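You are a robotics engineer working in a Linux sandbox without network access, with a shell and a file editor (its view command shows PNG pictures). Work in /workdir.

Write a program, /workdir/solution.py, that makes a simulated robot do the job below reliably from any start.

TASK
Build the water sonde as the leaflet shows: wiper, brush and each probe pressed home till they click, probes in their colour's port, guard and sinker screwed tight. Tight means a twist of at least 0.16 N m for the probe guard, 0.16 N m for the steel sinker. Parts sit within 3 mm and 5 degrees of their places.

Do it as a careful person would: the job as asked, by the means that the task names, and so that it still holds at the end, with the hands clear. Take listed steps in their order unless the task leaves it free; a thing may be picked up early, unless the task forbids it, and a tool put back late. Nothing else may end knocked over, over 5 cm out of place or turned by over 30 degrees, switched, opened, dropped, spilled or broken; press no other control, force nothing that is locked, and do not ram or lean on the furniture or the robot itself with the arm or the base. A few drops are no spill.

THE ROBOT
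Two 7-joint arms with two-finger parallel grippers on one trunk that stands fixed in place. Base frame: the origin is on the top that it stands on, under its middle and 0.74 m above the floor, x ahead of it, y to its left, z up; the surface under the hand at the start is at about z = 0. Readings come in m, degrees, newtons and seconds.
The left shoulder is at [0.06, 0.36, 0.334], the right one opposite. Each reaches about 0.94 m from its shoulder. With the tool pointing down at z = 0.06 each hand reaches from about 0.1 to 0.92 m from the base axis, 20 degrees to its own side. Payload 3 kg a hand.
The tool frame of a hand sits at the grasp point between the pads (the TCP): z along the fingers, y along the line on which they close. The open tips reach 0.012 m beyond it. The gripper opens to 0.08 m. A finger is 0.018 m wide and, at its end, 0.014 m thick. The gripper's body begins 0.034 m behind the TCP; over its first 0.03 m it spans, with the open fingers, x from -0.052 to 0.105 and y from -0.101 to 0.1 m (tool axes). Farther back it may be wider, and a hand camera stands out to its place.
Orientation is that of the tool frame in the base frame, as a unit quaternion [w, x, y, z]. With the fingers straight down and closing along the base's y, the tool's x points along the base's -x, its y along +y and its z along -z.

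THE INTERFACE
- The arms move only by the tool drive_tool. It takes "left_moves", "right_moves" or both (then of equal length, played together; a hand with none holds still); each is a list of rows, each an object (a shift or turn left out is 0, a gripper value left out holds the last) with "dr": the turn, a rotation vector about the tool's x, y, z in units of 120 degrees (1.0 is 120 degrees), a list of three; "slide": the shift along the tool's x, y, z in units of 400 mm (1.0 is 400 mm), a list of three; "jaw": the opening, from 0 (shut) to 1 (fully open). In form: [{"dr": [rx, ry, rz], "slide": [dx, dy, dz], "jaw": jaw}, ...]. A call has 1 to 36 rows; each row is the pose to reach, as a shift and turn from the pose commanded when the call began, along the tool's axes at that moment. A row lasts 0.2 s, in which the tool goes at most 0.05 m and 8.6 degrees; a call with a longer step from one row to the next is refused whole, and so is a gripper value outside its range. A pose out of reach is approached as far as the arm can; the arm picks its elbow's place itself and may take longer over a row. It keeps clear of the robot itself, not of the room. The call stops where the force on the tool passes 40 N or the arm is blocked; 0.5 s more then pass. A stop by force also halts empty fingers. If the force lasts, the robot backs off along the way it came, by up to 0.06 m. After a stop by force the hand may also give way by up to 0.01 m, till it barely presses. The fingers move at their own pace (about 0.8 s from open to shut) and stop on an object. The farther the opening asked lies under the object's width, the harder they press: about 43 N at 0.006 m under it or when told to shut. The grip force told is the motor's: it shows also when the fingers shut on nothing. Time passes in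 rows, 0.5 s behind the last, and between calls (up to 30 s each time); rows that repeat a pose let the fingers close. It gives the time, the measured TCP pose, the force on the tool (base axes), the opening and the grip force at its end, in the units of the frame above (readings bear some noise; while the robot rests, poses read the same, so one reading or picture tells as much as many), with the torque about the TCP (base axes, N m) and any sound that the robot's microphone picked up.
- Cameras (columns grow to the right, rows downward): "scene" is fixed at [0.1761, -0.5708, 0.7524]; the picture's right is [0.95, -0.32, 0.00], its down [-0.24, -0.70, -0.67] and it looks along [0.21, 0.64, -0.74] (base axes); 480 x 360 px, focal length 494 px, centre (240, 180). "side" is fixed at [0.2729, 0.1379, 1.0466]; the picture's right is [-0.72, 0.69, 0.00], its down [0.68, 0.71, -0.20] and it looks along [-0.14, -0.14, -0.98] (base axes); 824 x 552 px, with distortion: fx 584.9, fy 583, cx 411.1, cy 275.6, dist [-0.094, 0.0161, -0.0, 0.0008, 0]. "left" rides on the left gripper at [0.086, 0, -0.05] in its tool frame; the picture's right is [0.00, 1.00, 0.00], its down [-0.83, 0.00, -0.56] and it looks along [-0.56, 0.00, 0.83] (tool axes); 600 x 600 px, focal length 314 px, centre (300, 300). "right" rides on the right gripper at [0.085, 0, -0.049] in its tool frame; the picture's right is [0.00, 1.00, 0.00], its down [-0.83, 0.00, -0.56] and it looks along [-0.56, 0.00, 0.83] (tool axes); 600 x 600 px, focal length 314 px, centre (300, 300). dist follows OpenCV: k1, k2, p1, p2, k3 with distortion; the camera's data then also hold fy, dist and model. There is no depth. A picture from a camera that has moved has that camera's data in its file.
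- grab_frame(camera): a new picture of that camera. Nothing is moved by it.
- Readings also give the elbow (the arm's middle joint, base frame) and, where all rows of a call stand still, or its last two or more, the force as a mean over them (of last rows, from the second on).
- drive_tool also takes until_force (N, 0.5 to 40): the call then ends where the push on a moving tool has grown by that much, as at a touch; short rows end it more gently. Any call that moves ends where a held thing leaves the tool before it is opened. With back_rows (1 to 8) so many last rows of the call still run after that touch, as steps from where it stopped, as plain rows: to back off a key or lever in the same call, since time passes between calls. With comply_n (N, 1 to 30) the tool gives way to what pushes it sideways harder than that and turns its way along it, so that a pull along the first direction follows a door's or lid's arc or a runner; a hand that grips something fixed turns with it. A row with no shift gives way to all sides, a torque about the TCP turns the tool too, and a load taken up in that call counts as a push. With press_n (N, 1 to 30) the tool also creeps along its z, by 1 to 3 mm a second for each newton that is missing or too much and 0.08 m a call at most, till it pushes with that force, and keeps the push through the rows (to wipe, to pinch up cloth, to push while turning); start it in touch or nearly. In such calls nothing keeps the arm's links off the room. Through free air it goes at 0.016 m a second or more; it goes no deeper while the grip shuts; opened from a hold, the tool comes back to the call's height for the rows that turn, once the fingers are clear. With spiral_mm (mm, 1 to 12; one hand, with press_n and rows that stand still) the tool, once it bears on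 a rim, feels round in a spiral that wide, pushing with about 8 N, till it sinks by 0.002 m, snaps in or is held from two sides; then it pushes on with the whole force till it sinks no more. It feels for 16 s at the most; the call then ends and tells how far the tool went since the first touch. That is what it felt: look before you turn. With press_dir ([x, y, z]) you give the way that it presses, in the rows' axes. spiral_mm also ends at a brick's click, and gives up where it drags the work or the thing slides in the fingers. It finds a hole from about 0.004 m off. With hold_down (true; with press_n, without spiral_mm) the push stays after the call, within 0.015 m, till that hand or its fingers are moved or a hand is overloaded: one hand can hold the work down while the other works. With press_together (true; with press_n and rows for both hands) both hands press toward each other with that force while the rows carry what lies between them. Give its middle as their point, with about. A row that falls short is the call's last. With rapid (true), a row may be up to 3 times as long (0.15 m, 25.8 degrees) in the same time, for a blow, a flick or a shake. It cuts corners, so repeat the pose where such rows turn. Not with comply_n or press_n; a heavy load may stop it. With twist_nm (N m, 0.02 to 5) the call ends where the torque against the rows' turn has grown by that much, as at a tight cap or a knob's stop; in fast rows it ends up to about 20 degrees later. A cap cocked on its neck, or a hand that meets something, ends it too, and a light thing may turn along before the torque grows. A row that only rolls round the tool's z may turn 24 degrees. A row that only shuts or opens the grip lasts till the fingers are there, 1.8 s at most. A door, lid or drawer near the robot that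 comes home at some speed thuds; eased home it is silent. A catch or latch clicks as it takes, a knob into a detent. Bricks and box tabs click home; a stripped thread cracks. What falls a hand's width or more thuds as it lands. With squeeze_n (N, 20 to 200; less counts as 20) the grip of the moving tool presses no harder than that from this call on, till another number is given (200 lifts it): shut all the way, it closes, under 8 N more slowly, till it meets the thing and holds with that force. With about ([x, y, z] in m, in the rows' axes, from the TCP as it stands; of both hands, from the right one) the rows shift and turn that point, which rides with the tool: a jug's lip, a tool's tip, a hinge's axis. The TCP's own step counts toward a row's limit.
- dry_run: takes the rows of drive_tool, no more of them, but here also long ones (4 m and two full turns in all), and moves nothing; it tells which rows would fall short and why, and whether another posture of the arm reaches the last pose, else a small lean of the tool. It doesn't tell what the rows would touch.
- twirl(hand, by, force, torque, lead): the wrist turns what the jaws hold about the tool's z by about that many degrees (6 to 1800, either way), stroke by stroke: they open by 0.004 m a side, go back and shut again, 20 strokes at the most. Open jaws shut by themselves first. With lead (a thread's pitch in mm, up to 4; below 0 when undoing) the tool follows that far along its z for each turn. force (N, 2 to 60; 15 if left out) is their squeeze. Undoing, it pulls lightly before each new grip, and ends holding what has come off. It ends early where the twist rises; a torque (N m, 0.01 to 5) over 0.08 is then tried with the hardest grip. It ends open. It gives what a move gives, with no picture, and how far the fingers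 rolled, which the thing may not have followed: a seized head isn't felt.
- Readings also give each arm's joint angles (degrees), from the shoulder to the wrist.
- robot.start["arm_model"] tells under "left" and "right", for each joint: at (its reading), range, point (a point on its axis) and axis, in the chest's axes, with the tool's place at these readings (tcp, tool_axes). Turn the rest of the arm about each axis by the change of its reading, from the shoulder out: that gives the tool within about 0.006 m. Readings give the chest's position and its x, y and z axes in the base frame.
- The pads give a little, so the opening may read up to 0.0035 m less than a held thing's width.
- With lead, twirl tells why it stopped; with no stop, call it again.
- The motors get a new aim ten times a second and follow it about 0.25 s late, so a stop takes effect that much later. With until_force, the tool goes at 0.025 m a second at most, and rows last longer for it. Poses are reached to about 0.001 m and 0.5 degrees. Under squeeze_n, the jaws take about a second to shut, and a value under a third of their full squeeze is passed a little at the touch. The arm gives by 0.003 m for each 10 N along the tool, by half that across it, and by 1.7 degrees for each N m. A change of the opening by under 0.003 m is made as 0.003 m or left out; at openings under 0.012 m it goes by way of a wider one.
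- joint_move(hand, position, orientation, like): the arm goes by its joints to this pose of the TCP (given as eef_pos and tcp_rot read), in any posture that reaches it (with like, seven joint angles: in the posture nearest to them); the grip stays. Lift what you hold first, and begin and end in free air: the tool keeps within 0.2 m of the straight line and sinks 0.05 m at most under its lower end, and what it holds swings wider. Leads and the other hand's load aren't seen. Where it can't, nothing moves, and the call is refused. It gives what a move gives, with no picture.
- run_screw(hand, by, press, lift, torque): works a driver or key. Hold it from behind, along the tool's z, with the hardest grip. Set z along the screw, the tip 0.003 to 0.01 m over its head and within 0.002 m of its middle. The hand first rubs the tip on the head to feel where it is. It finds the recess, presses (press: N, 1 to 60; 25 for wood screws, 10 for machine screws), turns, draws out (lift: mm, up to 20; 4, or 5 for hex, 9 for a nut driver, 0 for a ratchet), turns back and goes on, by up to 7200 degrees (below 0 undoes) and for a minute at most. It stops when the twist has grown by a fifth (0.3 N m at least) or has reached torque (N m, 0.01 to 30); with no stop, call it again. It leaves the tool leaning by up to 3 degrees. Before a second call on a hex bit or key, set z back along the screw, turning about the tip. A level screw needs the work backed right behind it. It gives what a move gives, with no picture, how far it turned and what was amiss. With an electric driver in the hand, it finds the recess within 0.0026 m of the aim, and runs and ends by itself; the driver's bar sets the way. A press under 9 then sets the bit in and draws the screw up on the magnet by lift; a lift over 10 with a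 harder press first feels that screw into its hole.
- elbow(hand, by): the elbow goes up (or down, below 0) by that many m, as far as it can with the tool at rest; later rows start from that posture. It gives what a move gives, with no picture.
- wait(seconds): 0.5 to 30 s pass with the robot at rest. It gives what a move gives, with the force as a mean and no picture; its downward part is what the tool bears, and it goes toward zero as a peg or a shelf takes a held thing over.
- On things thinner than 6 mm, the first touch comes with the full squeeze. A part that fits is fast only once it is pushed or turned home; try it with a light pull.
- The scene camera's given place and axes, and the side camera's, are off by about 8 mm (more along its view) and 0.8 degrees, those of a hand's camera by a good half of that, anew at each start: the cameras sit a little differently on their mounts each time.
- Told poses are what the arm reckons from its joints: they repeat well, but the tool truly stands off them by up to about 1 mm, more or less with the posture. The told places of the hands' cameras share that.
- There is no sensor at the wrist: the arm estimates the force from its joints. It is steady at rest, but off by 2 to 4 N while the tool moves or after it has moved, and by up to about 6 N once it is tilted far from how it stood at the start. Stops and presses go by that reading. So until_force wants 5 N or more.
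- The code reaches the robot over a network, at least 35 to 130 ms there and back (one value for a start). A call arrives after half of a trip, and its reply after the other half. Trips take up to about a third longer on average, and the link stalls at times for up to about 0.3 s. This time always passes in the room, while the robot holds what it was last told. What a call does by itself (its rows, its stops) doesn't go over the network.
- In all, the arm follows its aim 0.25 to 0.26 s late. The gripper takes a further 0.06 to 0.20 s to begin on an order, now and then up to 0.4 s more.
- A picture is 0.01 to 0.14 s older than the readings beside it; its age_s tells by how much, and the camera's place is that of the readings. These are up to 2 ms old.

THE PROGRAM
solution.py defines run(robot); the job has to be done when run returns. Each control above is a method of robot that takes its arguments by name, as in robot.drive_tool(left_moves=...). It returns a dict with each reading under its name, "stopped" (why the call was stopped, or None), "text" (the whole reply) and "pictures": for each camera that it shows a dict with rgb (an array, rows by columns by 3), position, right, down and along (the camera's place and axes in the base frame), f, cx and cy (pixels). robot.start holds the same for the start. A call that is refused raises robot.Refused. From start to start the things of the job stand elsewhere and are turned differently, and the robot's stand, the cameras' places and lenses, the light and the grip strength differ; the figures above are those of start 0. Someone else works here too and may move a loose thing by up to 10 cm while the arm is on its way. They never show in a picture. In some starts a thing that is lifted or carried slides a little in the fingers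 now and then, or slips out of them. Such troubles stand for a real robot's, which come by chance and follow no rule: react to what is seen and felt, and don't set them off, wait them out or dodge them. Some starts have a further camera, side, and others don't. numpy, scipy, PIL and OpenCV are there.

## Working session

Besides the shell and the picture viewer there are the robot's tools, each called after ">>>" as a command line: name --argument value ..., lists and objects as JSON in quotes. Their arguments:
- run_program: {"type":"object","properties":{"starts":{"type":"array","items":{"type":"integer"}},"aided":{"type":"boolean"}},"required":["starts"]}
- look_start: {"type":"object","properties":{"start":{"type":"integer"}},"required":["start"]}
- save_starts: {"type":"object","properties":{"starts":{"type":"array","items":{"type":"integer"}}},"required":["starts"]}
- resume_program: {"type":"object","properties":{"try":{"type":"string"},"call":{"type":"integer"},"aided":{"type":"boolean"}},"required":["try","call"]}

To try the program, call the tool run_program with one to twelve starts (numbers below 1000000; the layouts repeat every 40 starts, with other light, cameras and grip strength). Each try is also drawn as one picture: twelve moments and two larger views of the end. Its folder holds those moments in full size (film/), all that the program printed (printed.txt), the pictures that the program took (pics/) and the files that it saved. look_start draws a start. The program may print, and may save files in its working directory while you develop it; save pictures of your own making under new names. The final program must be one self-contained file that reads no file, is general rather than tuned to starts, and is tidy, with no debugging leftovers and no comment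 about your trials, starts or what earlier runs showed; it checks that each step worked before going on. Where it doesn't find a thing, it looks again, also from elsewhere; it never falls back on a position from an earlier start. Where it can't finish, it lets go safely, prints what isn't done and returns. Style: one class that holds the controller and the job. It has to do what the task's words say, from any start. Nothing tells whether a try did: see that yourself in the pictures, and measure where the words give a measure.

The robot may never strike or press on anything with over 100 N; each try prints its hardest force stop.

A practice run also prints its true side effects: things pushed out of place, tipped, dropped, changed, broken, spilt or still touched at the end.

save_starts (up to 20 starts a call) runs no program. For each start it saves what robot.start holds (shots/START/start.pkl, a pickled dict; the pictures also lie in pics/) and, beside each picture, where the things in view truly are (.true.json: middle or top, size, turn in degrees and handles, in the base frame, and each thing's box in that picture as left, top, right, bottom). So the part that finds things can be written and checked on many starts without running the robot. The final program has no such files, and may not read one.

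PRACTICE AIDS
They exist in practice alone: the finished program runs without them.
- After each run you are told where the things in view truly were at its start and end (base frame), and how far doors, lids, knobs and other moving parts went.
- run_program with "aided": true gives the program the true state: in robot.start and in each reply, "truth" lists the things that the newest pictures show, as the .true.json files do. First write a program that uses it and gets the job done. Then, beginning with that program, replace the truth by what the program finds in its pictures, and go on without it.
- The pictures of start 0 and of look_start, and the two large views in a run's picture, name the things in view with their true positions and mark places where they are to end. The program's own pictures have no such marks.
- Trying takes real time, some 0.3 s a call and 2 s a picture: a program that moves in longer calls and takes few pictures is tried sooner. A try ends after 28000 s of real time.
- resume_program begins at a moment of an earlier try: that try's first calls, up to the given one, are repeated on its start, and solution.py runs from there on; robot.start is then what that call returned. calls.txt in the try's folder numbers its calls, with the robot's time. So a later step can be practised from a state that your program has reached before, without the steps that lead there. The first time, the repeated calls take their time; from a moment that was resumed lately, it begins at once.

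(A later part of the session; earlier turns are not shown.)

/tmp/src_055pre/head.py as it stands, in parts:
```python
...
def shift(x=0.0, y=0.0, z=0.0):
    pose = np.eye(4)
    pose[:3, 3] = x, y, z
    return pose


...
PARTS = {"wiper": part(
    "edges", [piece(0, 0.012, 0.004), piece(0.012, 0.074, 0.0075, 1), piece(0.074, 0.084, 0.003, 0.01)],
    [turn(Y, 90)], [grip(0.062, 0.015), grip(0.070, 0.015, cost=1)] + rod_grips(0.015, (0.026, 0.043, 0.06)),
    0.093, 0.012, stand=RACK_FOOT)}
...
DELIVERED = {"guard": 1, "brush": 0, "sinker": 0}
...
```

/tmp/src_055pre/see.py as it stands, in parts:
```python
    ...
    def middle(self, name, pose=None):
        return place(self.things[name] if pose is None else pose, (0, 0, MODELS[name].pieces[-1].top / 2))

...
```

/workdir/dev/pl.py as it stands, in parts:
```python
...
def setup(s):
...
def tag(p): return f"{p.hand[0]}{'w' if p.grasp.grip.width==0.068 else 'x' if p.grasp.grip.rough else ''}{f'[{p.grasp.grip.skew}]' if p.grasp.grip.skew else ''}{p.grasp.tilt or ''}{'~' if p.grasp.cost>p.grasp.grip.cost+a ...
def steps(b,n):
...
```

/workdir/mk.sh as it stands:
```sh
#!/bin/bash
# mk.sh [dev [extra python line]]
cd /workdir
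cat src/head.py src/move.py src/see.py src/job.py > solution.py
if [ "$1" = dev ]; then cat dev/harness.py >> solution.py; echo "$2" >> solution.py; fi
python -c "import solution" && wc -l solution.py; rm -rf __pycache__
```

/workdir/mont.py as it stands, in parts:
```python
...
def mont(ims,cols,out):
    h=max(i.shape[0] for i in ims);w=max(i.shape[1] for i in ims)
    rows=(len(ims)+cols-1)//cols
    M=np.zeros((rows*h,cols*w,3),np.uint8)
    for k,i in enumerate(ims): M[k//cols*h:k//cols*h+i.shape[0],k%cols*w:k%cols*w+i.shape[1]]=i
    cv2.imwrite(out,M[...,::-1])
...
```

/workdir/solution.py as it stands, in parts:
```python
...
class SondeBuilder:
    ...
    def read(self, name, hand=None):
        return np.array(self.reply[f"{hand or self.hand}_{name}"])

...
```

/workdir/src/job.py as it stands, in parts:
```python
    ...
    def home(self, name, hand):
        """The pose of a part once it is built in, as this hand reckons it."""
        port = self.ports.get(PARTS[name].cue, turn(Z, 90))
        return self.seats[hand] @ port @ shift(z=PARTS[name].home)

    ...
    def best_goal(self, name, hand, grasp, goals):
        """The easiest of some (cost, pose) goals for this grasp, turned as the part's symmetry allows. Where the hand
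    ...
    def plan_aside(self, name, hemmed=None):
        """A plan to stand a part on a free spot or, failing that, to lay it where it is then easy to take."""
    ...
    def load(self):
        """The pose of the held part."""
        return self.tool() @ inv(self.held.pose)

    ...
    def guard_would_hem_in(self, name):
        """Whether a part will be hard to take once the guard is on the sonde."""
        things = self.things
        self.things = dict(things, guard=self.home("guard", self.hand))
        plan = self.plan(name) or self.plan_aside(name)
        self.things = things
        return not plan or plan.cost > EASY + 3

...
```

>>> resume_program --try "054_start326" --call 175 --aided true

```text
start 326: the program ran to its end; ended at 648 s after 202 calls; force stops 0; side effects: none; picture: runs/055_start326/film.png
truly, at the start (base frame, m): wiper motor middle [0.259, 0.1, 0.052], turned -110.0 degrees; acidity probe middle [0.323, 0.13, 0.047], turned -110.0 degrees; conductivity probe middle [0.293, 0.194, 0.047], turned -110.0 degrees; oxygen probe middle [0.306, 0.083, 0.047], turned -110.0 degrees; turbidity probe middle [0.276, 0.147, 0.047], turned -110.0 degrees; nitrate probe middle [0.34, 0.177, 0.047], turned -110.0 degrees; wiper brush middle [0.323, -0.185, 0.008], turned 162.0 degrees; probe guard middle [0.223, -0.332, 0.043], turned -3.0 degrees; steel sinker middle [0.135, -0.025, 0.011], turned 33.0 degrees; leaflet middle [0.527, 0.017, 0.133], turned -99.0 degrees; bleed knob middle [0.34, 0.41, 0.01], turned -90.0 degrees; extraction cartridge middle [0.245, 0.391, 0.047], turned -90.0 degrees; vacuum gauge middle [0.35, 0.5, 0.017], turned -90.0 degrees; extraction cartridge middle [0.245, 0.437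, 0.047], turned -90.0 degrees; probe block middle [0.3, 0.138, 0.011], turned -110.0 degrees; extraction cartridge middle [0.245, 0.483, 0.047], turned -90.0 degrees
truly, at the end (base frame, m): wiper motor middle [0.24, -0.05, 0.135], turned 6.0 degrees; acidity probe middle [0.212, -0.05, 0.13], turned -20.0 degrees; conductivity probe middle [0.231, -0.078, 0.13], turned -65.0 degrees; oxygen probe middle [0.264, -0.067, 0.13], turned 150.0 degrees; turbidity probe middle [0.264, -0.033, 0.13], turned 131.0 degrees; nitrate probe middle [0.232, -0.023, 0.13], turned -30.0 degrees; wiper brush middle [0.241, -0.049, 0.176], turned -91.0 degrees; probe guard middle [0.24, -0.05, 0.161], turned -31.0 degrees; steel sinker middle [0.24, -0.05, 0.225], turned 34.0 degrees; leaflet middle [0.554, 0.69, 0.133], turned -90.0 degrees
The sonde is built.
time 648.3
```

```bash
cd /workdir; nproc; cat > dev/pl2.py <<'E'
from pl import *
import pl
def sim2(s,seed):
    rng=np.random.default_rng(seed*100+s); b=setup(s); out=[]; t0=time.time()
    for n in DELIVERED: b.things[n]=shift(*rng.uniform(-.003,.003,2))@b.things[n]
    for n in PARTS:
        txt=''
        if n=='guard' and b.guard_would_hem_in('sinker'):
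            q=b.plan_aside('sinker'); txt='(sinker first '+(tag(q) if q else 'NONE')+')'
            if q: g=b.best_goal('sinker',q.hand,q.grasp,q.goals)[1]; b.things['sinker']=shift(*b.middle('sinker',g)[:2])
        txt+=steps(b,n) if n in DELIVERED else ''
        b.things[n]=b.home(n,b.hand); b.built.append(n); out.append(txt)
    print(s,seed,' '.join(out).strip(),f'{time.time()-t0:.0f}s',flush=True)
if __name__=='__main__':
    sim2(int(sys.argv[1]),int(sys.argv[2]))
E
cat /tmp/py; (for seed in 1 2; do for s in $(seq 0 39); do echo $s $seed; done; done) | timeout 570 xargs -P $(nproc) -L1 /tmp/py /workdir/dev/pl2.py > /tmp/pl2.txt 2>&1; sort -n /tmp/pl2.txt
```

```text
2
#!/bin/bash
cd /workdir/dev; PYTHONPATH=.:$PYTHONPATH python "$@"
0 1 l:5 l45:5S>l:2 l25:8 11s
0 2 l:5 l45:5S>l:2 l25:7 11s
1 1 lw12:7 r35:8S>r:1 l:4 11s
1 2 lw12:7 r35:8S>r:1 l:4 11s
2 1 rw12:6 rx55:9S>l:2 l12:4 15s
2 2 rw12:6 rx55:9S>l:2 l12:4 17s
3 1 r:6 r45:5S>l:2 l:2 11s
3 2 r:9 r45:5S>l:2 l:2 11s
4 1 l:5 l35~:7S>l:1 l:3 8s
4 2 l:5 l35~:7S>l:1 l:3 8s
5 1 rw:6 l80:10S>l:1 l:2 10s
5 2 rw:6 l80:10S>l:1 l:2 10s
6 1 r-12:7 (sinker first rx:10)r45~:9S>r:1 r-12:3 27s
6 2 r-12:6 (sinker first l:10)r45~:9S>r:1 r-12:3 29s
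7 1 r:5 l67~:10S>l:3 l:3 11s
7 2 r:5 l67~:10S>l:3 l12:4 13s
8 1 l:5 lx-92:6L>r35:5S>l:2 l:3 13s
8 2 l:5 lx-92:6L>r35:5S>l:2 l12:4 16s
9 1 rw-25:7 r35:6S>r:4 r12:4 11s
9 2 rw-25:7 r35:6S>r:4 r25:4 12s
10 1 r:5 r67:7S>r:2 l:4 9s
10 2 r:5 r67:7S>r:2 l:4 10s
11 1 lw:8 rx45:9S>r:1 r:2 9s
11 2 lw:7 rx45:9S>l:2 l:2 9s
12 1 rw:6 r55:6S>l:3 l12:3 9s
12 2 rw:6 r55:6S>l:3 l12:3 8s
13 1 r:6 lx92:5L>l35:4S>l:1 l-12:6 14s
13 2 r:6 lx92:5L>l35:4S>l:1 l-12:6 17s
14 1 rw-25:7 r35:4S>r:4 r-12:4 9s
14 2 rw-25:7 r35:4S>r:4 r-12:4 10s
15 1 r:5 r-55~:8S>l:2 l:2 10s
15 2 r:5 r-55~:7S>l:2 l:2 11s
16 1 l:6 r35:4S>l:2 l:3 7s
16 2 l:6 r35:5S>l:2 l:3 8s
17 1 r:5 l80:9S>l:1 l:3 7s
17 2 r:5 l80:9S>l:1 l:3 8s
18 1 lw:7 l80:9S>l:1 l:2 7s
18 2 lw:7 l80:9S>l:1 l:2 8s
19 1 rw12:6 lx92:6L>r35:5S>l:2 l:2 14s
19 2 rw12:6 lx92:6L>r35:5S>l:2 l:2 14s
20 1 l:5 r80~:10S>r:2 l25:6 16s
20 2 l:5 r80~:10S>r:2 l25:6 16s
21 1 r:4 rx-45:8S>l:2 l:3 11s
21 2 r:4 rx-45:8S>l:2 l:3 11s
22 1 lw25:11 r35:6S>l:2 l:3 14s
22 2 lw25:12 r35:6S>l:2 l:3 14s
23 1 rw:6 rx45:10S>r:1 r-12:3 13s
23 2 rw:6 rx45:11S>r:1 r-12:3 13s
24 1 r:4 rx-80:11S>r:1 r12:6 15s
24 2 r:4 rx-80:11S>r:1 r12:6 14s
25 1 l:5 l45~:9S>l:2 l:2 7s
25 2 l:5 l45~:9S>l:2 l:2 7s
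26 1 rw:6 l35:6S>l:1 l:2 7s
26 2 rw:6 l35:6S>l:1 l:2 6s
27 1 l:6 r35:6S>r:2 l:3 10s
27 2 l:5 r35:6S>r:2 l:3 10s
28 1 r:5 l45:6S>l:1 l:3 7s
28 2 r:5 l45:6S>l:1 l:3 7s
29 1 rx[60]:15S>r:6 lx92:7L>r35:5S>r:2 l:4 26s
29 2 lx[60]:15S>l:5 lx-92:6L>r35:5S>r:2 l:4 27s
30 1 rw-12:6 r67:7S>l:2 l12:5 8s
30 2 rw-12:6 r67:7S>l:2 l12:5 9s
31 1 rw:6 l80~:11S>l:1 l:3 10s
31 2 rw:6 l80~:11S>l:1 l:3 11s
32 1 r:5 l35~:7S>l:1 l:2 9s
32 2 r:5 l35~:7S>l:1 l:2 11s
33 1 rw12:6 lx-92:7L>r35:5S>r:2 r12:3 14s
33 2 rw12:6 lx-92:7L>r35:5S>r:2 r12:3 15s
34 1 l:5 l35:6S>l:1 l:3 9s
34 2 l:5 l35:6S>l:1 l:3 10s
35 1 r:5 lx92:7L>r35:4S>r:2 r:3 12s
35 2 r:5 lx92:7L>r35:4S>r:2 r:3 14s
36 1 lw:7 r35:4S>l:2 l:3 6s
36 2 lw:7 r35:4S>l:2 l:3 7s
37 1 r:5 rx67:12S>r:1 l:3 11s
37 2 r:5 rx67:11S>r:1 l:3 13s
38 1 l:7 lx-35:8S>l:2 l12:3 15s
38 2 l:7 lx-35:8S>l:2 l12:3 17s
39 1 l:6 r35:4S>l:2 l:3 9s
39 2 l:6 r35:4S>l:2 l:3 9s
```

```bash
cd /workdir; ./mk.sh; awk 'length>120' solution.py; python -m pyflakes solution.py 2>&1 | head; python - <<'E'
import re,ast
src=open('/workdir/solution.py').read(); t=ast.parse(src)
names=[n.name for n in ast.walk(t) if isinstance(n,(ast.FunctionDef,ast.ClassDef))]
for n in t.body:
    if isinstance(n,ast.Assign):
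        for g in n.targets:
            names+=[x.id for x in ast.walk(g) if isinstance(x,ast.Name)]
    if isinstance(n,(ast.Import,ast.ImportFrom)): names+=[a.asname or a.name for a in n.names]
print('unused:',[n for n in set(names) if len(re.findall(r'\b'+n+r'\b',src))<2])
print('attrs set only:',[a for a in set(re.findall(r'self\.(\w+)',src)) if len(re.findall(r'\.'+a+r'\b',src))<2 and a not in names])
print([l for l in src.split('\n') if re.search(r'truth|open\(|pickle|trial[s ]|start \d|debug|TODO',l)])
E
grep -n "print(" solution.py
```

```text
1528 solution.py
python3.13: No module named pyflakes
unused: ['__init__']
attrs set only: []
[]
1497:                print("Trouble with the", trouble)
1521:            print("The sonde is built.")
1523:            print(f"Stopped ({error}). Not built in:", ", ".join(name for name in PARTS if name not in self.built))
```

>>> run_program --starts '[340,341,342,343,344,345,346,347,348,349,350,351]' --aided false

```text
start 340: the program ran to its end; ended at 1179 s after 699 calls; force stops 2, the hardest at 43 N; side effects: none; picture: runs/056_start340/film.png
truly, at the start (base frame, m): wiper motor middle [0.241, 0.125, 0.052], turned -126.0 degrees; acidity probe middle [0.311, 0.137, 0.047], turned -126.0 degrees; conductivity probe middle [0.3, 0.206, 0.047], turned -126.0 degrees; oxygen probe middle [0.282, 0.096, 0.047], turned -126.0 degrees; turbidity probe middle [0.271, 0.166, 0.047], turned -126.0 degrees; nitrate probe middle [0.34, 0.177, 0.047], turned -126.0 degrees; wiper brush middle [0.397, -0.261, 0.008], turned -26.0 degrees; probe guard middle [0.571, -0.336, 0.043], turned 142.0 degrees; steel sinker middle [0.292, -0.229, 0.011], turned 87.0 degrees; leaflet middle [0.561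, 0.007, 0.133], turned -83.0 degrees; bleed knob middle [0.39, 0.36, 0.01], turned -90.0 degrees; extraction cartridge middle [0.295, 0.341, 0.047], turned -90.0 degrees; probe block middle [0.291, 0.151, 0.011], turned -126.0 degrees; vacuum gauge middle [0.4, 0.45, 0.017], turned -90.0 degrees; extraction cartridge middle [0.295, 0.387, 0.047], turned -90.0 degrees
truly, at the end (base frame, m): wiper motor middle [0.29, -0.1, 0.135], turned -25.0 degrees; acidity probe middle [0.261, -0.1, 0.13], turned 146.0 degrees; conductivity probe middle [0.281, -0.128, 0.13], turned 75.0 degrees; oxygen probe middle [0.314, -0.117, 0.13], turned 134.0 degrees; turbidity probe middle [0.314, -0.083, 0.13], turned -46.0 degrees; nitrate probe middle [0.281, -0.074, 0.13], turned 29.0 degrees; wiper brush middle [0.29, -0.1, 0.176], turned 90.0 degrees; probe guard middle [0.29, -0.1, 0.161], turned -66.0 degrees; steel sinker middle [0.29, -0.1, 0.225], turned -37.0 degrees
Trouble with the wiper: it did not click home
Trouble with the wiper: a pose is out of reach
Trouble with the red probe: it slipped out of the fingers
The sonde is built.

start 341: the program ran to its end; ended at 647 s after 393 calls; force stops 0; side effects: none; picture: runs/056_start341/film.png
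truly, at the start (base frame, m): wiper motor middle [0.285, 0.148, 0.052], turned -79.0 degrees; acidity probe middle [0.324, 0.207, 0.047], turned -79.0 degrees; conductivity probe middle [0.265, 0.246, 0.047], turned -79.0 degrees; oxygen probe middle [0.334, 0.158, 0.047], turned -79.0 degrees; turbidity probe middle [0.275, 0.197, 0.047], turned -79.0 degrees; nitrate probe middle [0.314, 0.256, 0.047], turned -79.0 degrees; wiper brush middle [0.434, 0.142, 0.008], turned 25.0 degrees; probe guard middle [0.435, -0.07, 0.043], turned 21.0 degrees; steel sinker middle [0.456, -0.208, 0.011], turned 104.0 degrees; leaflet middle [0.611, 0.02, 0.133], turned -90.0 degrees; bleed knob middle [0.39, 0.46, 0.01], turned -90.0 degrees; extraction cartridge middle [0.295, 0.441, 0.047], turned -90.0 degrees; vacuum gauge middle [0.4, 0.55, 0.017], turned -90.0 degrees; extraction cartridge middle [0.295, 0.487, 0.047], turned -90.0 degrees; extraction cartridge middle [0.295, 0.533, 0.047], turned -90.0 degrees; flow valve middle [0.245, 0.441, 0.025], turned -90.0 degrees
truly, at the end (base frame, m): wiper motor middle [0.29, 0.0, 0.135], turned 100.0 degrees; acidity probe middle [0.262, 0.0, 0.13], turned -18.0 degrees; conductivity probe middle [0.281, -0.028, 0.13], turned -161.0 degrees; oxygen probe middle [0.313, -0.017, 0.13], turned 155.0 degrees; turbidity probe middle [0.314, 0.017, 0.13], turned 136.0 degrees; nitrate probe middle [0.282, 0.027, 0.13], turned 4.0 degrees; wiper brush middle [0.29, -0.001, 0.176], turned 90.0 degrees; probe guard middle [0.29, 0.0, 0.161], turned 17.0 degrees; steel sinker middle [0.29, 0.0, 0.225], turned 49.0 degrees; leaflet middle [0.604, 0.74, 0.133], turned -90.0 degrees
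Trouble with the guard: it is not where it was
Trouble with the guard: the hand met something on its way down
The sonde is built.

start 342: the program ran to its end; ended at 782 s after 509 calls; force stops 1, the hardest at 40 N; side effects: none; picture: runs/056_start342/film.png
truly, at the start (base frame, m): wiper motor middle [0.377, 0.077, 0.052], turned -93.0 degrees; acidity probe middle [0.429, 0.124, 0.047], turned -93.0 degrees; conductivity probe middle [0.382, 0.177, 0.047], turned -93.0 degrees; oxygen probe middle [0.426, 0.074, 0.047], turned -93.0 degrees; turbidity probe middle [0.379, 0.127, 0.047], turned -93.0 degrees; nitrate probe middle [0.432, 0.174, 0.047], turned -93.0 degrees; wiper brush middle [0.208, -0.013, 0.008], turned 107.0 degrees; probe guard middle [0.394, -0.123, 0.043], turned -1.0 degrees; steel sinker middle [0.231, -0.128, 0.011], turned 1.0 degrees; leaflet middle [0.604, -0.038, 0.133], turned -91.0 degrees; probe block middle [0.404, 0.126, 0.011], turned -93.0 degrees
truly, at the end (base frame, m): wiper motor middle [0.29, 0.0, 0.135], turned 76.0 degrees; acidity probe middle [0.261, 0.0, 0.13], turned 158.0 degrees; conductivity probe middle [0.281, -0.028, 0.13], turned -157.0 degrees; oxygen probe middle [0.314, -0.017, 0.13], turned -24.0 degrees; turbidity probe middle [0.314, 0.017, 0.13], turned 140.0 degrees; nitrate probe middle [0.282, 0.027, 0.13], turned 12.0 degrees; wiper brush middle [0.291, 0.0, 0.176], turned 91.0 degrees; probe guard middle [0.29, 0.0, 0.161], turned 95.0 degrees; steel sinker middle [0.29, 0.0, 0.225], turned 175.0 degrees
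Trouble with the brush: it did not find its seat
The sonde is built.

start 343: the program ran to its end; ended at 1053 s after 549 calls; force stops 0; side effects: none; picture: runs/056_start343/film.png
truly, at the start (base frame, m): wiper motor middle [0.252, 0.1, 0.052], turned -69.0 degrees; acidity probe middle [0.281, 0.164, 0.047], turned -69.0 degrees; conductivity probe middle [0.216, 0.193, 0.047], turned -69.0 degrees; oxygen probe middle [0.298, 0.117, 0.047], turned -69.0 degrees; turbidity probe middle [0.234, 0.146, 0.047], turned -69.0 degrees; nitrate probe middle [0.263, 0.211, 0.047], turned -69.0 degrees; wiper brush middle [0.352, -0.053, 0.008], turned 61.0 degrees; probe guard middle [0.111, -0.169, 0.043], turned 135.0 degrees; steel sinker middle [0.361, -0.181, 0.011], turned 40.0 degrees; leaflet middle [0.549, 0.018, 0.133], turned -92.0 degrees; bleed knob middle [0.34, 0.41, 0.01], turned -90.0 degrees
truly, at the end (base frame, m): wiper motor middle [0.241, -0.05, 0.135], turned -114.0 degrees; acidity probe middle [0.212, -0.05, 0.13], turned 177.0 degrees; conductivity probe middle [0.231, -0.079, 0.13], turned -149.0 degrees; oxygen probe middle [0.264, -0.067, 0.13], turned -35.0 degrees; turbidity probe middle [0.264, -0.033, 0.13], turned 136.0 degrees; nitrate probe middle [0.232, -0.023, 0.13], turned -96.0 degrees; wiper brush middle [0.241, -0.051, 0.176], turned -90.0 degrees; probe guard middle [0.541, -0.196, 0.055], turned 15.0 degrees; steel sinker middle [0.361, -0.181, 0.011], turned 40.0 degrees; leaflet middle [0.554, 0.69, 0.133], turned -90.0 degrees
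Trouble with the guard: a pose is out of reach
Trouble with the guard: it slipped out of the fingers
Trouble with the guard: the hand met something on its way down
Trouble with the guard: the hand met something on its way down
Trouble with the guard: the fingers missed it
Trouble with the guard: the fingers missed it
Trouble with the guard: it is not where it was
Trouble with the guard: the fingers missed it
Trouble with the guard: the fingers missed it
Trouble with the guard: the fingers missed it
Stopped (guard: the fingers missed it). Not built in: guard, sinker

start 344: the program ran to its end; ended at 621 s after 376 calls; force stops 0; side effects: none; picture: runs/056_start344/film.png
truly, at the start (base frame, m): wiper motor middle [0.305, 0.205, 0.052], turned -81.0 degrees; acidity probe middle [0.346, 0.263, 0.047], turned -81.0 degrees; conductivity probe middle [0.289, 0.304, 0.047], turned -81.0 degrees; oxygen probe middle [0.355, 0.213, 0.047], turned -81.0 degrees; turbidity probe middle [0.297, 0.255, 0.047], turned -81.0 degrees; nitrate probe middle [0.338, 0.312, 0.047], turned -81.0 degrees; wiper brush middle [0.52, -0.253, 0.008], turned 133.0 degrees; probe guard middle [0.193, 0.096, 0.043], turned 92.0 degrees; steel sinker middle [0.31, -0.096, 0.011], turned 133.0 degrees; bleed knob middle [0.39, 0.46, 0.01], turned -90.0 degrees; vacuum gauge middle [0.4, 0.55, 0.017], turned -90.0 degrees; leaflet middle [0.548, 0.103, 0.133], turned -104.0 degrees; extraction cartridge middle [0.295, 0.441, 0.047], turned -90.0 degrees; extraction cartridge middle [0.295, 0.487, 0.047], turned -90.0 degrees; extraction cartridge middle [0.295, 0.533, 0.047], turned -90.0 degrees; leaflet middle [0.604, 0.74, 0.133], turned -90.0 degrees
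truly, at the end (base frame, m): wiper motor middle [0.29, 0.0, 0.135], turned 16.0 degrees; acidity probe middle [0.261, 0.0, 0.13], turned -28.0 degrees; conductivity probe middle [0.281, -0.028, 0.13], turned -164.0 degrees; oxygen probe middle [0.313, -0.017, 0.13], turned 148.0 degrees; turbidity probe middle [0.313, 0.017, 0.13], turned -46.0 degrees; nitrate probe middle [0.281, 0.028, 0.13], turned 29.0 degrees; wiper brush middle [0.291, 0.0, 0.176], turned 90.0 degrees; probe guard middle [0.29, 0.0, 0.161], turned 155.0 degrees; steel sinker middle [0.29, 0.0, 0.225], turned 160.0 degrees; leaflet middle [0.604, 0.74, 0.133], turned -90.0 degrees
Trouble with the guard: the fingers missed it
The sonde is built.

start 345: the program ran to its end; ended at 721 s after 420 calls; force stops 0; side effects: none; picture: runs/056_start345/film.png
truly, at the start (base frame, m): wiper motor middle [0.227, 0.093, 0.052], turned -89.0 degrees; acidity probe middle [0.275, 0.144, 0.047], turned -89.0 degrees; conductivity probe middle [0.224, 0.193, 0.047], turned -89.0 degrees; oxygen probe middle [0.276, 0.094, 0.047], turned -89.0 degrees; turbidity probe middle [0.225, 0.143, 0.047], turned -89.0 degrees; nitrate probe middle [0.274, 0.194, 0.047], turned -89.0 degrees; wiper brush middle [0.364, -0.272, 0.008], turned 126.0 degrees; probe guard middle [0.182, -0.124, 0.043], turned -1.0 degrees; steel sinker middle [0.424, 0.028, 0.011], turned -122.0 degrees; leaflet middle [0.597, -0.08, 0.133], turned -87.0 degrees; bleed knob middle [0.39, 0.36, 0.01], turned -90.0 degrees; extraction cartridge middle [0.295, 0.341, 0.047], turned -90.0 degrees; vacuum gauge middle [0.4, 0.45, 0.017], turned -90.0 degrees; extraction cartridge middle [0.295, 0.387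, 0.047], turned -90.0 degrees; extraction cartridge middle [0.295, 0.433, 0.047], turned -90.0 degrees
truly, at the end (base frame, m): wiper motor middle [0.29, -0.1, 0.135], turned -178.0 degrees; acidity probe middle [0.261, -0.1, 0.13], turned 164.0 degrees; conductivity probe middle [0.281, -0.128, 0.13], turned -151.0 degrees; oxygen probe middle [0.314, -0.117, 0.13], turned -32.0 degrees; turbidity probe middle [0.314, -0.083, 0.13], turned 146.0 degrees; nitrate probe middle [0.281, -0.073, 0.13], turned 20.0 degrees; wiper brush middle [0.289, -0.1, 0.176], turned -90.0 degrees; probe guard middle [0.29, -0.1, 0.161], turned -35.0 degrees; steel sinker middle [0.29, -0.1, 0.225], turned -164.0 degrees
Trouble with the guard: it slipped out of the fingers
The sonde is built.

start 346: the program ran to its end; ended at 546 s after 352 calls; force stops 0; side effects: none; picture: runs/056_start346/film.png
truly, at the start (base frame, m): wiper motor middle [0.184, 0.095, 0.052], turned -84.0 degrees; acidity probe middle [0.229, 0.149, 0.047], turned -84.0 degrees; conductivity probe middle [0.175, 0.194, 0.047], turned -84.0 degrees; oxygen probe middle [0.234, 0.1, 0.047], turned -84.0 degrees; turbidity probe middle [0.18, 0.145, 0.047], turned -84.0 degrees; nitrate probe middle [0.224, 0.199, 0.047], turned -84.0 degrees; wiper brush middle [0.453, 0.176, 0.008], turned 37.0 degrees; probe guard middle [0.188, -0.019, 0.043], turned -1.0 degrees; steel sinker middle [0.196, -0.226, 0.011], turned 65.0 degrees; leaflet middle [0.515, -0.112, 0.133], turned -94.0 degrees; bleed knob middle [0.39, 0.46, 0.01], turned -90.0 degrees; extraction cartridge middle [0.295, 0.441, 0.047], turned -90.0 degrees; vacuum gauge middle [0.4, 0.55, 0.017],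 turned -90.0 degrees; extraction cartridge middle [0.295, 0.487, 0.047], turned -90.0 degrees; extraction cartridge middle [0.295, 0.533, 0.047], turned -90.0 degrees
truly, at the end (base frame, m): wiper motor middle [0.29, 0.0, 0.135], turned -64.0 degrees; acidity probe middle [0.263, -0.001, 0.13], turned 174.0 degrees; conductivity probe middle [0.281, -0.028, 0.13], turned -146.0 degrees; oxygen probe middle [0.314, -0.018, 0.13], turned 171.0 degrees; turbidity probe middle [0.313, 0.017, 0.13], turned 107.0 degrees; nitrate probe middle [0.281, 0.027, 0.13], turned -108.0 degrees; wiper brush middle [0.29, 0.0, 0.176], turned 90.0 degrees; probe guard middle [0.29, 0.0, 0.161], turned 50.0 degrees; steel sinker middle [0.29, 0.0, 0.225], turned 103.0 degrees; leaflet middle [0.515, -0.112, 0.133], turned -94.0 degrees
The sonde is built.

start 347: the program ran to its end; ended at 2567 s after 1327 calls; force stops 0; side effects: sn sinker on the floor; picture: runs/056_start347/film.png
truly, at the start (base frame, m): wiper motor middle [0.162, 0.091, 0.052], turned -71.0 degrees; acidity probe middle [0.193, 0.155, 0.047], turned -71.0 degrees; conductivity probe middle [0.129, 0.186, 0.047], turned -71.0 degrees; oxygen probe middle [0.209, 0.108, 0.047], turned -71.0 degrees; turbidity probe middle [0.146, 0.139, 0.047], turned -71.0 degrees; nitrate probe middle [0.177, 0.202, 0.047], turned -71.0 degrees; wiper brush middle [0.268, -0.197, 0.008], turned -61.0 degrees; probe guard middle [0.428, -0.189, 0.043], turned -13.0 degrees; steel sinker middle [0.356, -0.345, 0.011], turned -132.0 degrees; leaflet middle [0.61, 0.007, 0.133], turned -89.0 degrees; bleed knob middle [0.39, 0.46, 0.01], turned -90.0 degrees; extraction cartridge middle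 [0.295, 0.441, 0.047], turned -90.0 degrees; probe block middle [0.169, 0.147, 0.011], turned -71.0 degrees
truly, at the end (base frame, m): wiper motor middle [0.29, 0.0, 0.135], turned -152.0 degrees; acidity probe middle [0.261, 0.0, 0.13], turned -27.0 degrees; conductivity probe middle [0.281, -0.027, 0.13], turned -151.0 degrees; oxygen probe middle [0.313, -0.017, 0.13], turned 173.0 degrees; turbidity probe middle [0.314, 0.018, 0.13], turned 115.0 degrees; nitrate probe middle [0.281, 0.028, 0.13], turned -125.0 degrees; wiper brush middle [0.291, 0.0, 0.176], turned 90.0 degrees; probe guard middle [0.29, 0.0, 0.161], turned -93.0 degrees; steel sinker middle [3.001, 1.421, -0.719], turned 125.0 degrees; leaflet middle [0.604, 0.74, 0.133], turned -90.0 degrees
Trouble with the guard: it slipped out of the fingers
Trouble with the guard: the fingers missed it
Trouble with the guard: it slipped out of the fingers
Trouble with the guard: it slipped out of the fingers
Trouble with the sinker: it slipped out of the fingers
Trouble with the sinker: it is not found
Trouble with the sinker: it is not found
Trouble with the sinker: it is not found
Trouble with the sinker: it is not found
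Trouble with the sinker: it is not found
Trouble with the sinker: it is not found
Trouble with the sinker: the fingers missed it
Trouble with the sinker: it is not found
Trouble with the sinker: it is not found
Stopped (sinker: it is not found). Not built in: sinker

start 348: the program ran to its end; ended at 649 s after 375 calls; force stops 0; side effects: none; picture: runs/056_start348/film.png
truly, at the start (base frame, m): wiper motor middle [0.159, 0.217, 0.052], turned -127.0 degrees; acidity probe middle [0.229, 0.227, 0.047], turned -127.0 degrees; conductivity probe middle [0.219, 0.297, 0.047], turned -127.0 degrees; oxygen probe middle [0.198, 0.187, 0.047], turned -127.0 degrees; turbidity probe middle [0.189, 0.257, 0.047], turned -127.0 degrees; nitrate probe middle [0.259, 0.266, 0.047], turned -127.0 degrees; wiper brush middle [0.455, -0.288, 0.008], turned 87.0 degrees; probe guard middle [0.376, -0.125, 0.043], turned -69.0 degrees; steel sinker middle [0.137, -0.178, 0.011], turned 66.0 degrees; leaflet middle [0.604, 0.018, 0.133], turned -91.0 degrees; bleed knob middle [0.39, 0.46, 0.01], turned -90.0 degrees; vacuum gauge middle [0.4, 0.55, 0.017], turned -90.0 degrees; extraction cartridge middle [0.295, 0.441, 0.047], turned -90.0 degrees; extraction cartridge middle [0.295, 0.487, 0.047], turned -90.0 degrees; extraction cartridge middle [0.295, 0.533, 0.047], turned -90.0 degrees
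truly, at the end (base frame, m): wiper motor middle [0.29, 0.0, 0.135], turned 79.0 degrees; acidity probe middle [0.261, 0.0, 0.13], turned 14.0 degrees; conductivity probe middle [0.281, -0.027, 0.13], turned -55.0 degrees; oxygen probe middle [0.313, -0.017, 0.13], turned 173.0 degrees; turbidity probe middle [0.313, 0.017, 0.13], turned 153.0 degrees; nitrate probe middle [0.281, 0.028, 0.13], turned -151.0 degrees; wiper brush middle [0.29, 0.0, 0.176], turned 90.0 degrees; probe guard middle [0.29, 0.0, 0.161], turned -150.0 degrees; steel sinker middle [0.29, 0.0, 0.225], turned -131.0 degrees
Trouble with the guard: the fingers missed it
The sonde is built.

start 349: the program ran to its end; ended at 759 s after 444 calls; force stops 0; side effects: none; picture: runs/056_start349/film.png
truly, at the start (base frame, m): wiper motor middle [0.223, 0.043, 0.052], turned -122.0 degrees; acidity probe middle [0.292, 0.06, 0.047], turned -122.0 degrees; conductivity probe middle [0.275, 0.129, 0.047], turned -122.0 degrees; oxygen probe middle [0.265, 0.017, 0.047], turned -122.0 degrees; turbidity probe middle [0.249, 0.086, 0.047], turned -122.0 degrees; nitrate probe middle [0.318, 0.102, 0.047], turned -122.0 degrees; wiper brush middle [0.395, -0.026, 0.008], turned -74.0 degrees; probe guard middle [0.296, -0.352, 0.043], turned -57.0 degrees; steel sinker middle [0.127, -0.088, 0.011], turned -85.0 degrees; leaflet middle [0.523, -0.043, 0.133], turned -90.0 degrees; bleed knob middle [0.39, 0.36, 0.01], turned -90.0 degrees; vacuum gauge middle [0.4, 0.45, 0.017], turned -90.0 degrees; extraction cartridge middle [0.295, 0.341, 0.047], turned -90.0 degrees; leaflet middle [0.604, 0.64, 0.133], turned -90.0 degrees; extraction cartridge middle [0.295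, 0.387, 0.047], turned -90.0 degrees; extraction cartridge middle [0.295, 0.433, 0.047], turned -90.0 degrees
truly, at the end (base frame, m): wiper motor middle [0.29, -0.1, 0.135], turned -94.0 degrees; acidity probe middle [0.261, -0.1, 0.13], turned 156.0 degrees; conductivity probe middle [0.281, -0.128, 0.13], turned -73.0 degrees; oxygen probe middle [0.314, -0.117, 0.13], turned -37.0 degrees; turbidity probe middle [0.313, -0.083, 0.13], turned 148.0 degrees; nitrate probe middle [0.281, -0.072, 0.13], turned -16.0 degrees; wiper brush middle [0.289, -0.1, 0.176], turned -89.0 degrees; probe guard middle [0.29, -0.1, 0.161], turned -133.0 degrees; steel sinker middle [0.29, -0.1, 0.225], turned -5.0 degrees
Trouble with the guard: it slipped out of the fingers
Trouble with the guard: the fingers missed it
The sonde is built.

start 350: the program ran to its end; ended at 590 s after 367 calls; force stops 0; side effects: none; picture: runs/056_start350/film.png
truly, at the start (base frame, m): wiper motor middle [0.19, 0.165, 0.052], turned -113.0 degrees; acidity probe middle [0.256, 0.191, 0.047], turned -113.0 degrees; conductivity probe middle [0.229, 0.257, 0.047], turned -113.0 degrees; oxygen probe middle [0.236, 0.145, 0.047], turned -113.0 degrees; turbidity probe middle [0.209, 0.211, 0.047], turned -113.0 degrees; nitrate probe middle [0.275, 0.238, 0.047], turned -113.0 degrees; wiper brush middle [0.302, -0.155, 0.008], turned 18.0 degrees; probe guard middle [0.405, 0.152, 0.043], turned 68.0 degrees; steel sinker middle [0.182, -0.283, 0.011], turned -18.0 degrees; leaflet middle [0.612, 0.012, 0.133], turned -89.0 degrees; extraction cartridge middle [0.295, 0.441, 0.047], turned -90.0 degrees; bleed knob middle [0.39, 0.46, 0.01], turned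 -90.0 degrees; extraction cartridge middle [0.295, 0.487, 0.047], turned -90.0 degrees
truly, at the end (base frame, m): wiper motor middle [0.29, 0.0, 0.135], turned -39.0 degrees; acidity probe middle [0.261, 0.0, 0.13], turned 18.0 degrees; conductivity probe middle [0.281, -0.028, 0.13], turned -148.0 degrees; oxygen probe middle [0.313, -0.017, 0.13], turned -10.0 degrees; turbidity probe middle [0.313, 0.017, 0.13], turned 135.0 degrees; nitrate probe middle [0.281, 0.027, 0.13], turned -5.0 degrees; wiper brush middle [0.291, 0.0, 0.176], turned -90.0 degrees; probe guard middle [0.29, 0.0, 0.161], turned 81.0 degrees; steel sinker middle [0.29, 0.0, 0.225], turned -80.0 degrees
Trouble with the sinker: a pose is out of reach
The sonde is built.

start 351: the program ran to its end; ended at 622 s after 386 calls; force stops 0; side effects: none; picture: runs/056_start351/film.png
truly, at the start (base frame, m): wiper motor middle [0.236, 0.126, 0.052], turned -91.0 degrees; acidity probe middle [0.287, 0.175, 0.047], turned -91.0 degrees; conductivity probe middle [0.237, 0.226, 0.047], turned -91.0 degrees; oxygen probe middle [0.286, 0.125, 0.047], turned -91.0 degrees; turbidity probe middle [0.237, 0.176, 0.047], turned -91.0 degrees; nitrate probe middle [0.287, 0.225, 0.047], turned -91.0 degrees; wiper brush middle [0.307, -0.119, 0.008], turned 176.0 degrees; probe guard middle [0.337, -0.351, 0.043], turned -104.0 degrees; steel sinker middle [0.154, -0.14, 0.011], turned 174.0 degrees; leaflet middle [0.591, -0.041, 0.133], turned -87.0 degrees; bleed knob middle [0.39, 0.46, 0.01], turned -90.0 degrees; extraction cartridge middle [0.295, 0.441, 0.047], turned -90.0 degrees; extraction cartridge middle [0.295, 0.487, 0.047], turned -90.0 degrees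; vacuum gauge middle [0.4, 0.55, 0.017], turned -90.0 degrees; extraction cartridge middle [0.295, 0.533, 0.047], turned -90.0 degrees; flow valve middle [0.245, 0.441, 0.025], turned -90.0 degrees
truly, at the end (base frame, m): wiper motor middle [0.29, 0.0, 0.135], turned -54.0 degrees; acidity probe middle [0.261, 0.0, 0.13], turned 176.0 degrees; conductivity probe middle [0.281, -0.028, 0.13], turned -153.0 degrees; oxygen probe middle [0.313, -0.017, 0.13], turned -19.0 degrees; turbidity probe middle [0.313, 0.017, 0.13], turned 143.0 degrees; nitrate probe middle [0.281, 0.027, 0.13], turned -118.0 degrees; wiper brush middle [0.289, 0.0, 0.176], turned -90.0 degrees; probe guard middle [0.29, 0.0, 0.161], turned 69.0 degrees; steel sinker middle [0.29, 0.0, 0.225], turned -122.0 degrees
Trouble with the guard: it slipped out of the fingers
The sonde is built.
```

View /workdir/runs/056_start343/film.png

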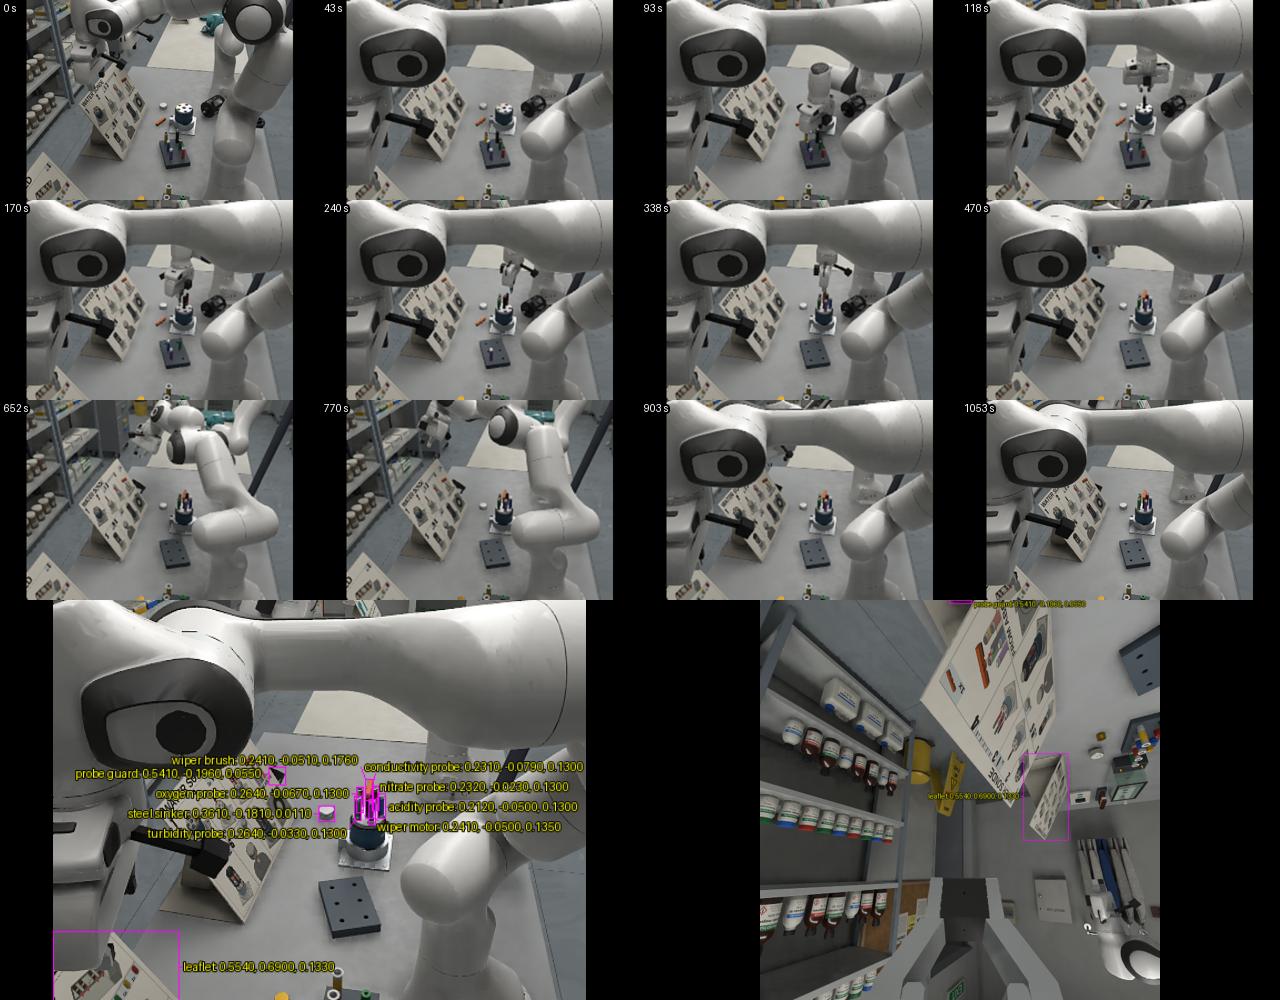

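```bash
cd /workdir; ls runs/056_start343 runs/056_start343/pics | head -20; sed -n 200,215p runs/056_start343/calls.txt | cut -c1-260; cat dev/tl.py
```

```text
runs/056_start343:
calls.txt
film
film.png
pics
printed.txt
solution.py

runs/056_start343/pics:
000_left.json
000_left.png
000_right.json
000_right.png
000_scene.json
000_scene.png
000_side.json
000_side.png
006_left.json
006_left.png
009_left.json
200 385.9 s joint_move
201 386.1 s dry_run
202 389.3 s drive_tool
203 389.5 s grab_frame
204 390.8 s drive_tool
205 392.5 s drive_tool
206 394.7 s drive_tool
207 396.0 s drive_tool
208 397.1 s drive_tool
209 399.8 s drive_tool
210 404.2 s joint_move
211 404.4 s dry_run
212 408.1 s drive_tool
213 411.7 s drive_tool
214 413.0 s drive_tool
215 414.1 s drive_tool
from fake import *
# timeline of true places: tl.py run name,name [from]
rec=records(sys.argv[1]); names=sys.argv[2].split(','); last={}
for n,(name,kw,r) in enumerate(rec):
    if isinstance(r,str) or n<int((sys.argv[3:] or [0])[0]) or n>int((sys.argv[4:] or [9999])[0]): continue
    for t in r.get('truth') or []:
        for k in names:
            if TRUE.get(k,k)==t['name'] and (k not in last or norm(np.subtract(last[k],t['centre']))>0.0015): last[k]=t['centre']; print(f"#{n} {k} {t['centre']} tilt {t['tilt']} yaw {t['yaw']}")
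```

```bash
cd /workdir; cat mont.py; ls runs/056_start343/pics/*.png | sed 's/.*\///' | tr '\n' ' '; grep -n "joint_move" runs/056_start343/calls.txt | tr '\n' ' ' | cut -c1-900
```

```text
import sys,pickle,numpy as np,cv2
def mont(ims,cols,out):
    h=max(i.shape[0] for i in ims);w=max(i.shape[1] for i in ims)
    rows=(len(ims)+cols-1)//cols
    M=np.zeros((rows*h,cols*w,3),np.uint8)
    for k,i in enumerate(ims): M[k//cols*h:k//cols*h+i.shape[0],k%cols*w:k%cols*w+i.shape[1]]=i
    cv2.imwrite(out,M[...,::-1])
if __name__=='__main__':
    cam=sys.argv[1]; ss=[int(x) for x in sys.argv[3:]]
    ims=[]
    for s in ss:
        im=pickle.load(open(f'shots/{s}/start.pkl','rb'))['pictures'][cam]['rgb'].copy()
        cv2.putText(im,str(s),(5,25),0,0.9,(255,255,0),2); ims.append(im)
    mont(ims,int(sys.argv[2]),'/tmp/m.png')
000_left.png 000_right.png 000_scene.png 000_side.png 006_left.png 009_left.png 013_left.png 016_left.png 020_left.png 023_left.png 027_left.png 036_right.png 039_right.png 043_right.png 046_right.png 050_right.png 055_right.png 058_right.png 062_right.png 066_right.png 086_right.png 106_right.png 125_right.png 147_right.png 166_right.png 184_right.png 187_right.png 193_right.png 202_right.png 210_right.png 214_right.png 217_right.png 228_right.png 231_right.png 239_left.png 261_right.png 264_right.png 267_right.png 280_right.png 283_right.png 287_right.png 290_right.png 294_right.png 297_right.png 300_right.png 308_right.png 311_right.png 314_right.png 317_right.png 323_right.png 326_right.png 329_right.png 337_right.png 340_right.png 343_right.png 346_right.png 350_right.png 356_right.png 367_right.png 370_right.png 374_right.png 377_right.png 381_right.png 389_left.png 400_right.png 403_right.png 406_right.png 410_right.png 415_right.png 420_right.png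 427_right.png 430_right.png 433_right.png 436_right.png 440_right.png 447_left.png 450_left.png 463_right.png 466_right.png 469_right.png 473_right.png 477_right.png 480_right.png 491_right.png 495_right.png 498_right.png 501_right.png 505_right.png 508_right.png 511_right.png 514_right.png 517_right.png 522_right.png 525_right.png 528_right.png 531_right.png 536_right.png 540_right.png 543_right.png 546_right.png 550_right.png 556_left.png 560_left.png 563_left.png 567_left.png 574_right.png 578_right.png 581_right.png 584_right.png 588_right.png 593_right.png 598_right.png 2:2 4.2 s joint_move 25:25 37.8 s joint_move 27:27 41.1 s joint_move 158:158 302.0 s joint_move 185:185 350.2 s joint_move 190:190 364.0 s joint_move 198:198 379.1 s joint_move 200:200 385.9 s joint_move 210:210 404.2 s joint_move 218:218 421.8 s joint_move 220:220 425.2 s joint_move 278:278 524.6 s joint_move 309:309 587.1 s joint_move 320:320 610.6 s joint_move 338:338 643.8 s joint_move 340:340 647.9 s joint_move 351:351 673.4 s joint_move 365:365 697.0 s joint_move 370:370 716.9 s joint_move 376:376 732.6 s joint_move 394:394 764.9 s joint_move 409:409 796.2 s joint_move 411:411 800.1 s joint_move 438:438 851.8 s joint_move 481:481 927.5 s joint_move 499:499 963.3 s joint_move 516:516 998.1 s joint_move 518:518 1001.4 s joint_move 536:536 1033.7 s joint_move 541:541 1041.6 s joint_move 
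```

```bash
cd /workdir; cat > dev/pm.py <<'E'
# pm.py run cols size n n n : montage of a try's own pictures, turned upright
import sys,glob,cv2,numpy as np,json
sys.path.insert(0,'/workdir'); from mont import mont
run,cols,size=sys.argv[1],int(sys.argv[2]),int(sys.argv[3]); ims=[]
for n in sys.argv[4:]:
    f=glob.glob(f'/workdir/runs/{run}*/pics/{int(n):03d}_*.png')[0]; im=cv2.imread(f)[::-1,::-1,::-1].copy(); j=json.load(open(f[:-3]+'json'))
    im=cv2.resize(im,(size,size),interpolation=cv2.INTER_AREA); cv2.putText(im,f"{n} {np.round(j['position'],2)}",(3,14),0,0.45,(255,255,0),1); ims.append(im)
mont(ims,cols,'/tmp/m.png')
E
/tmp/py dev/pm.py 2>/dev/null; /tmp/py /workdir/dev/pm.py 056_start343 5 300 228 231 239 261 264 267 280 283 287 290 294 297 300 308 311 314 317 323 326 329; sed -n '195,275p' runs/056_start343/calls.txt | awk '{printf "%s:%s:%s ", $1,$2,substr($4,1,4)}'
```

```text
195:368.1:driv 196:368.3:grab 197:376.0:driv 198:379.1:join 199:380.0:driv 200:385.9:join 201:386.1:dry_ 202:389.3:driv 203:389.5:grab 204:390.8:driv 205:392.5:driv 206:394.7:driv 207:396.0:driv 208:397.1:driv 209:399.8:driv 210:404.2:join 211:404.4:dry_ 212:408.1:driv 213:411.7:driv 214:413.0:driv 215:414.1:driv 216:415.8:driv 217:416.9:driv 218:421.8:join 219:422.7:driv 220:425.2:join 221:425.4:dry_ 222:427.3:driv 223:427.4:grab 224:427.7:dry_ 225:429.9:driv 226:430.1:grab 227:432.5:dry_ 228:436.1:driv 229:436.3:grab 230:437.7:driv 231:439.5:driv 232:441.8:driv 233:443.1:driv 234:444.1:driv 235:444.8:dry_ 236:449.1:driv 237:450.4:driv 238:451.6:driv 239:457.6:dry_ 240:461.3:driv 241:461.4:grab 242:461.7:dry_ 243:464.0:driv 244:464.1:grab 245:467.4:dry_ 246:469.7:driv 247:469.8:grab 248:470.1:dry_ 249:473.6:driv 250:473.7:grab 251:474.0:dry_ 252:479.1:driv 253:480.4:driv 254:480.6:grab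 255:486.4:dry_ 256:490.5:driv 257:490.6:grab 258:490.9:dry_ 259:492.2:driv 260:492.3:grab 261:494.0:driv 262:495.9:driv 263:497.4:driv 264:498.6:driv 265:503.7:dry_ 266:506.0:driv 267:506.1:grab 268:506.4:dry_ 269:508.7:driv 270:508.8:grab 271:512.2:dry_ 272:514.3:driv 273:514.5:grab 274:514.8:dry_ 275:518.2:driv 
```

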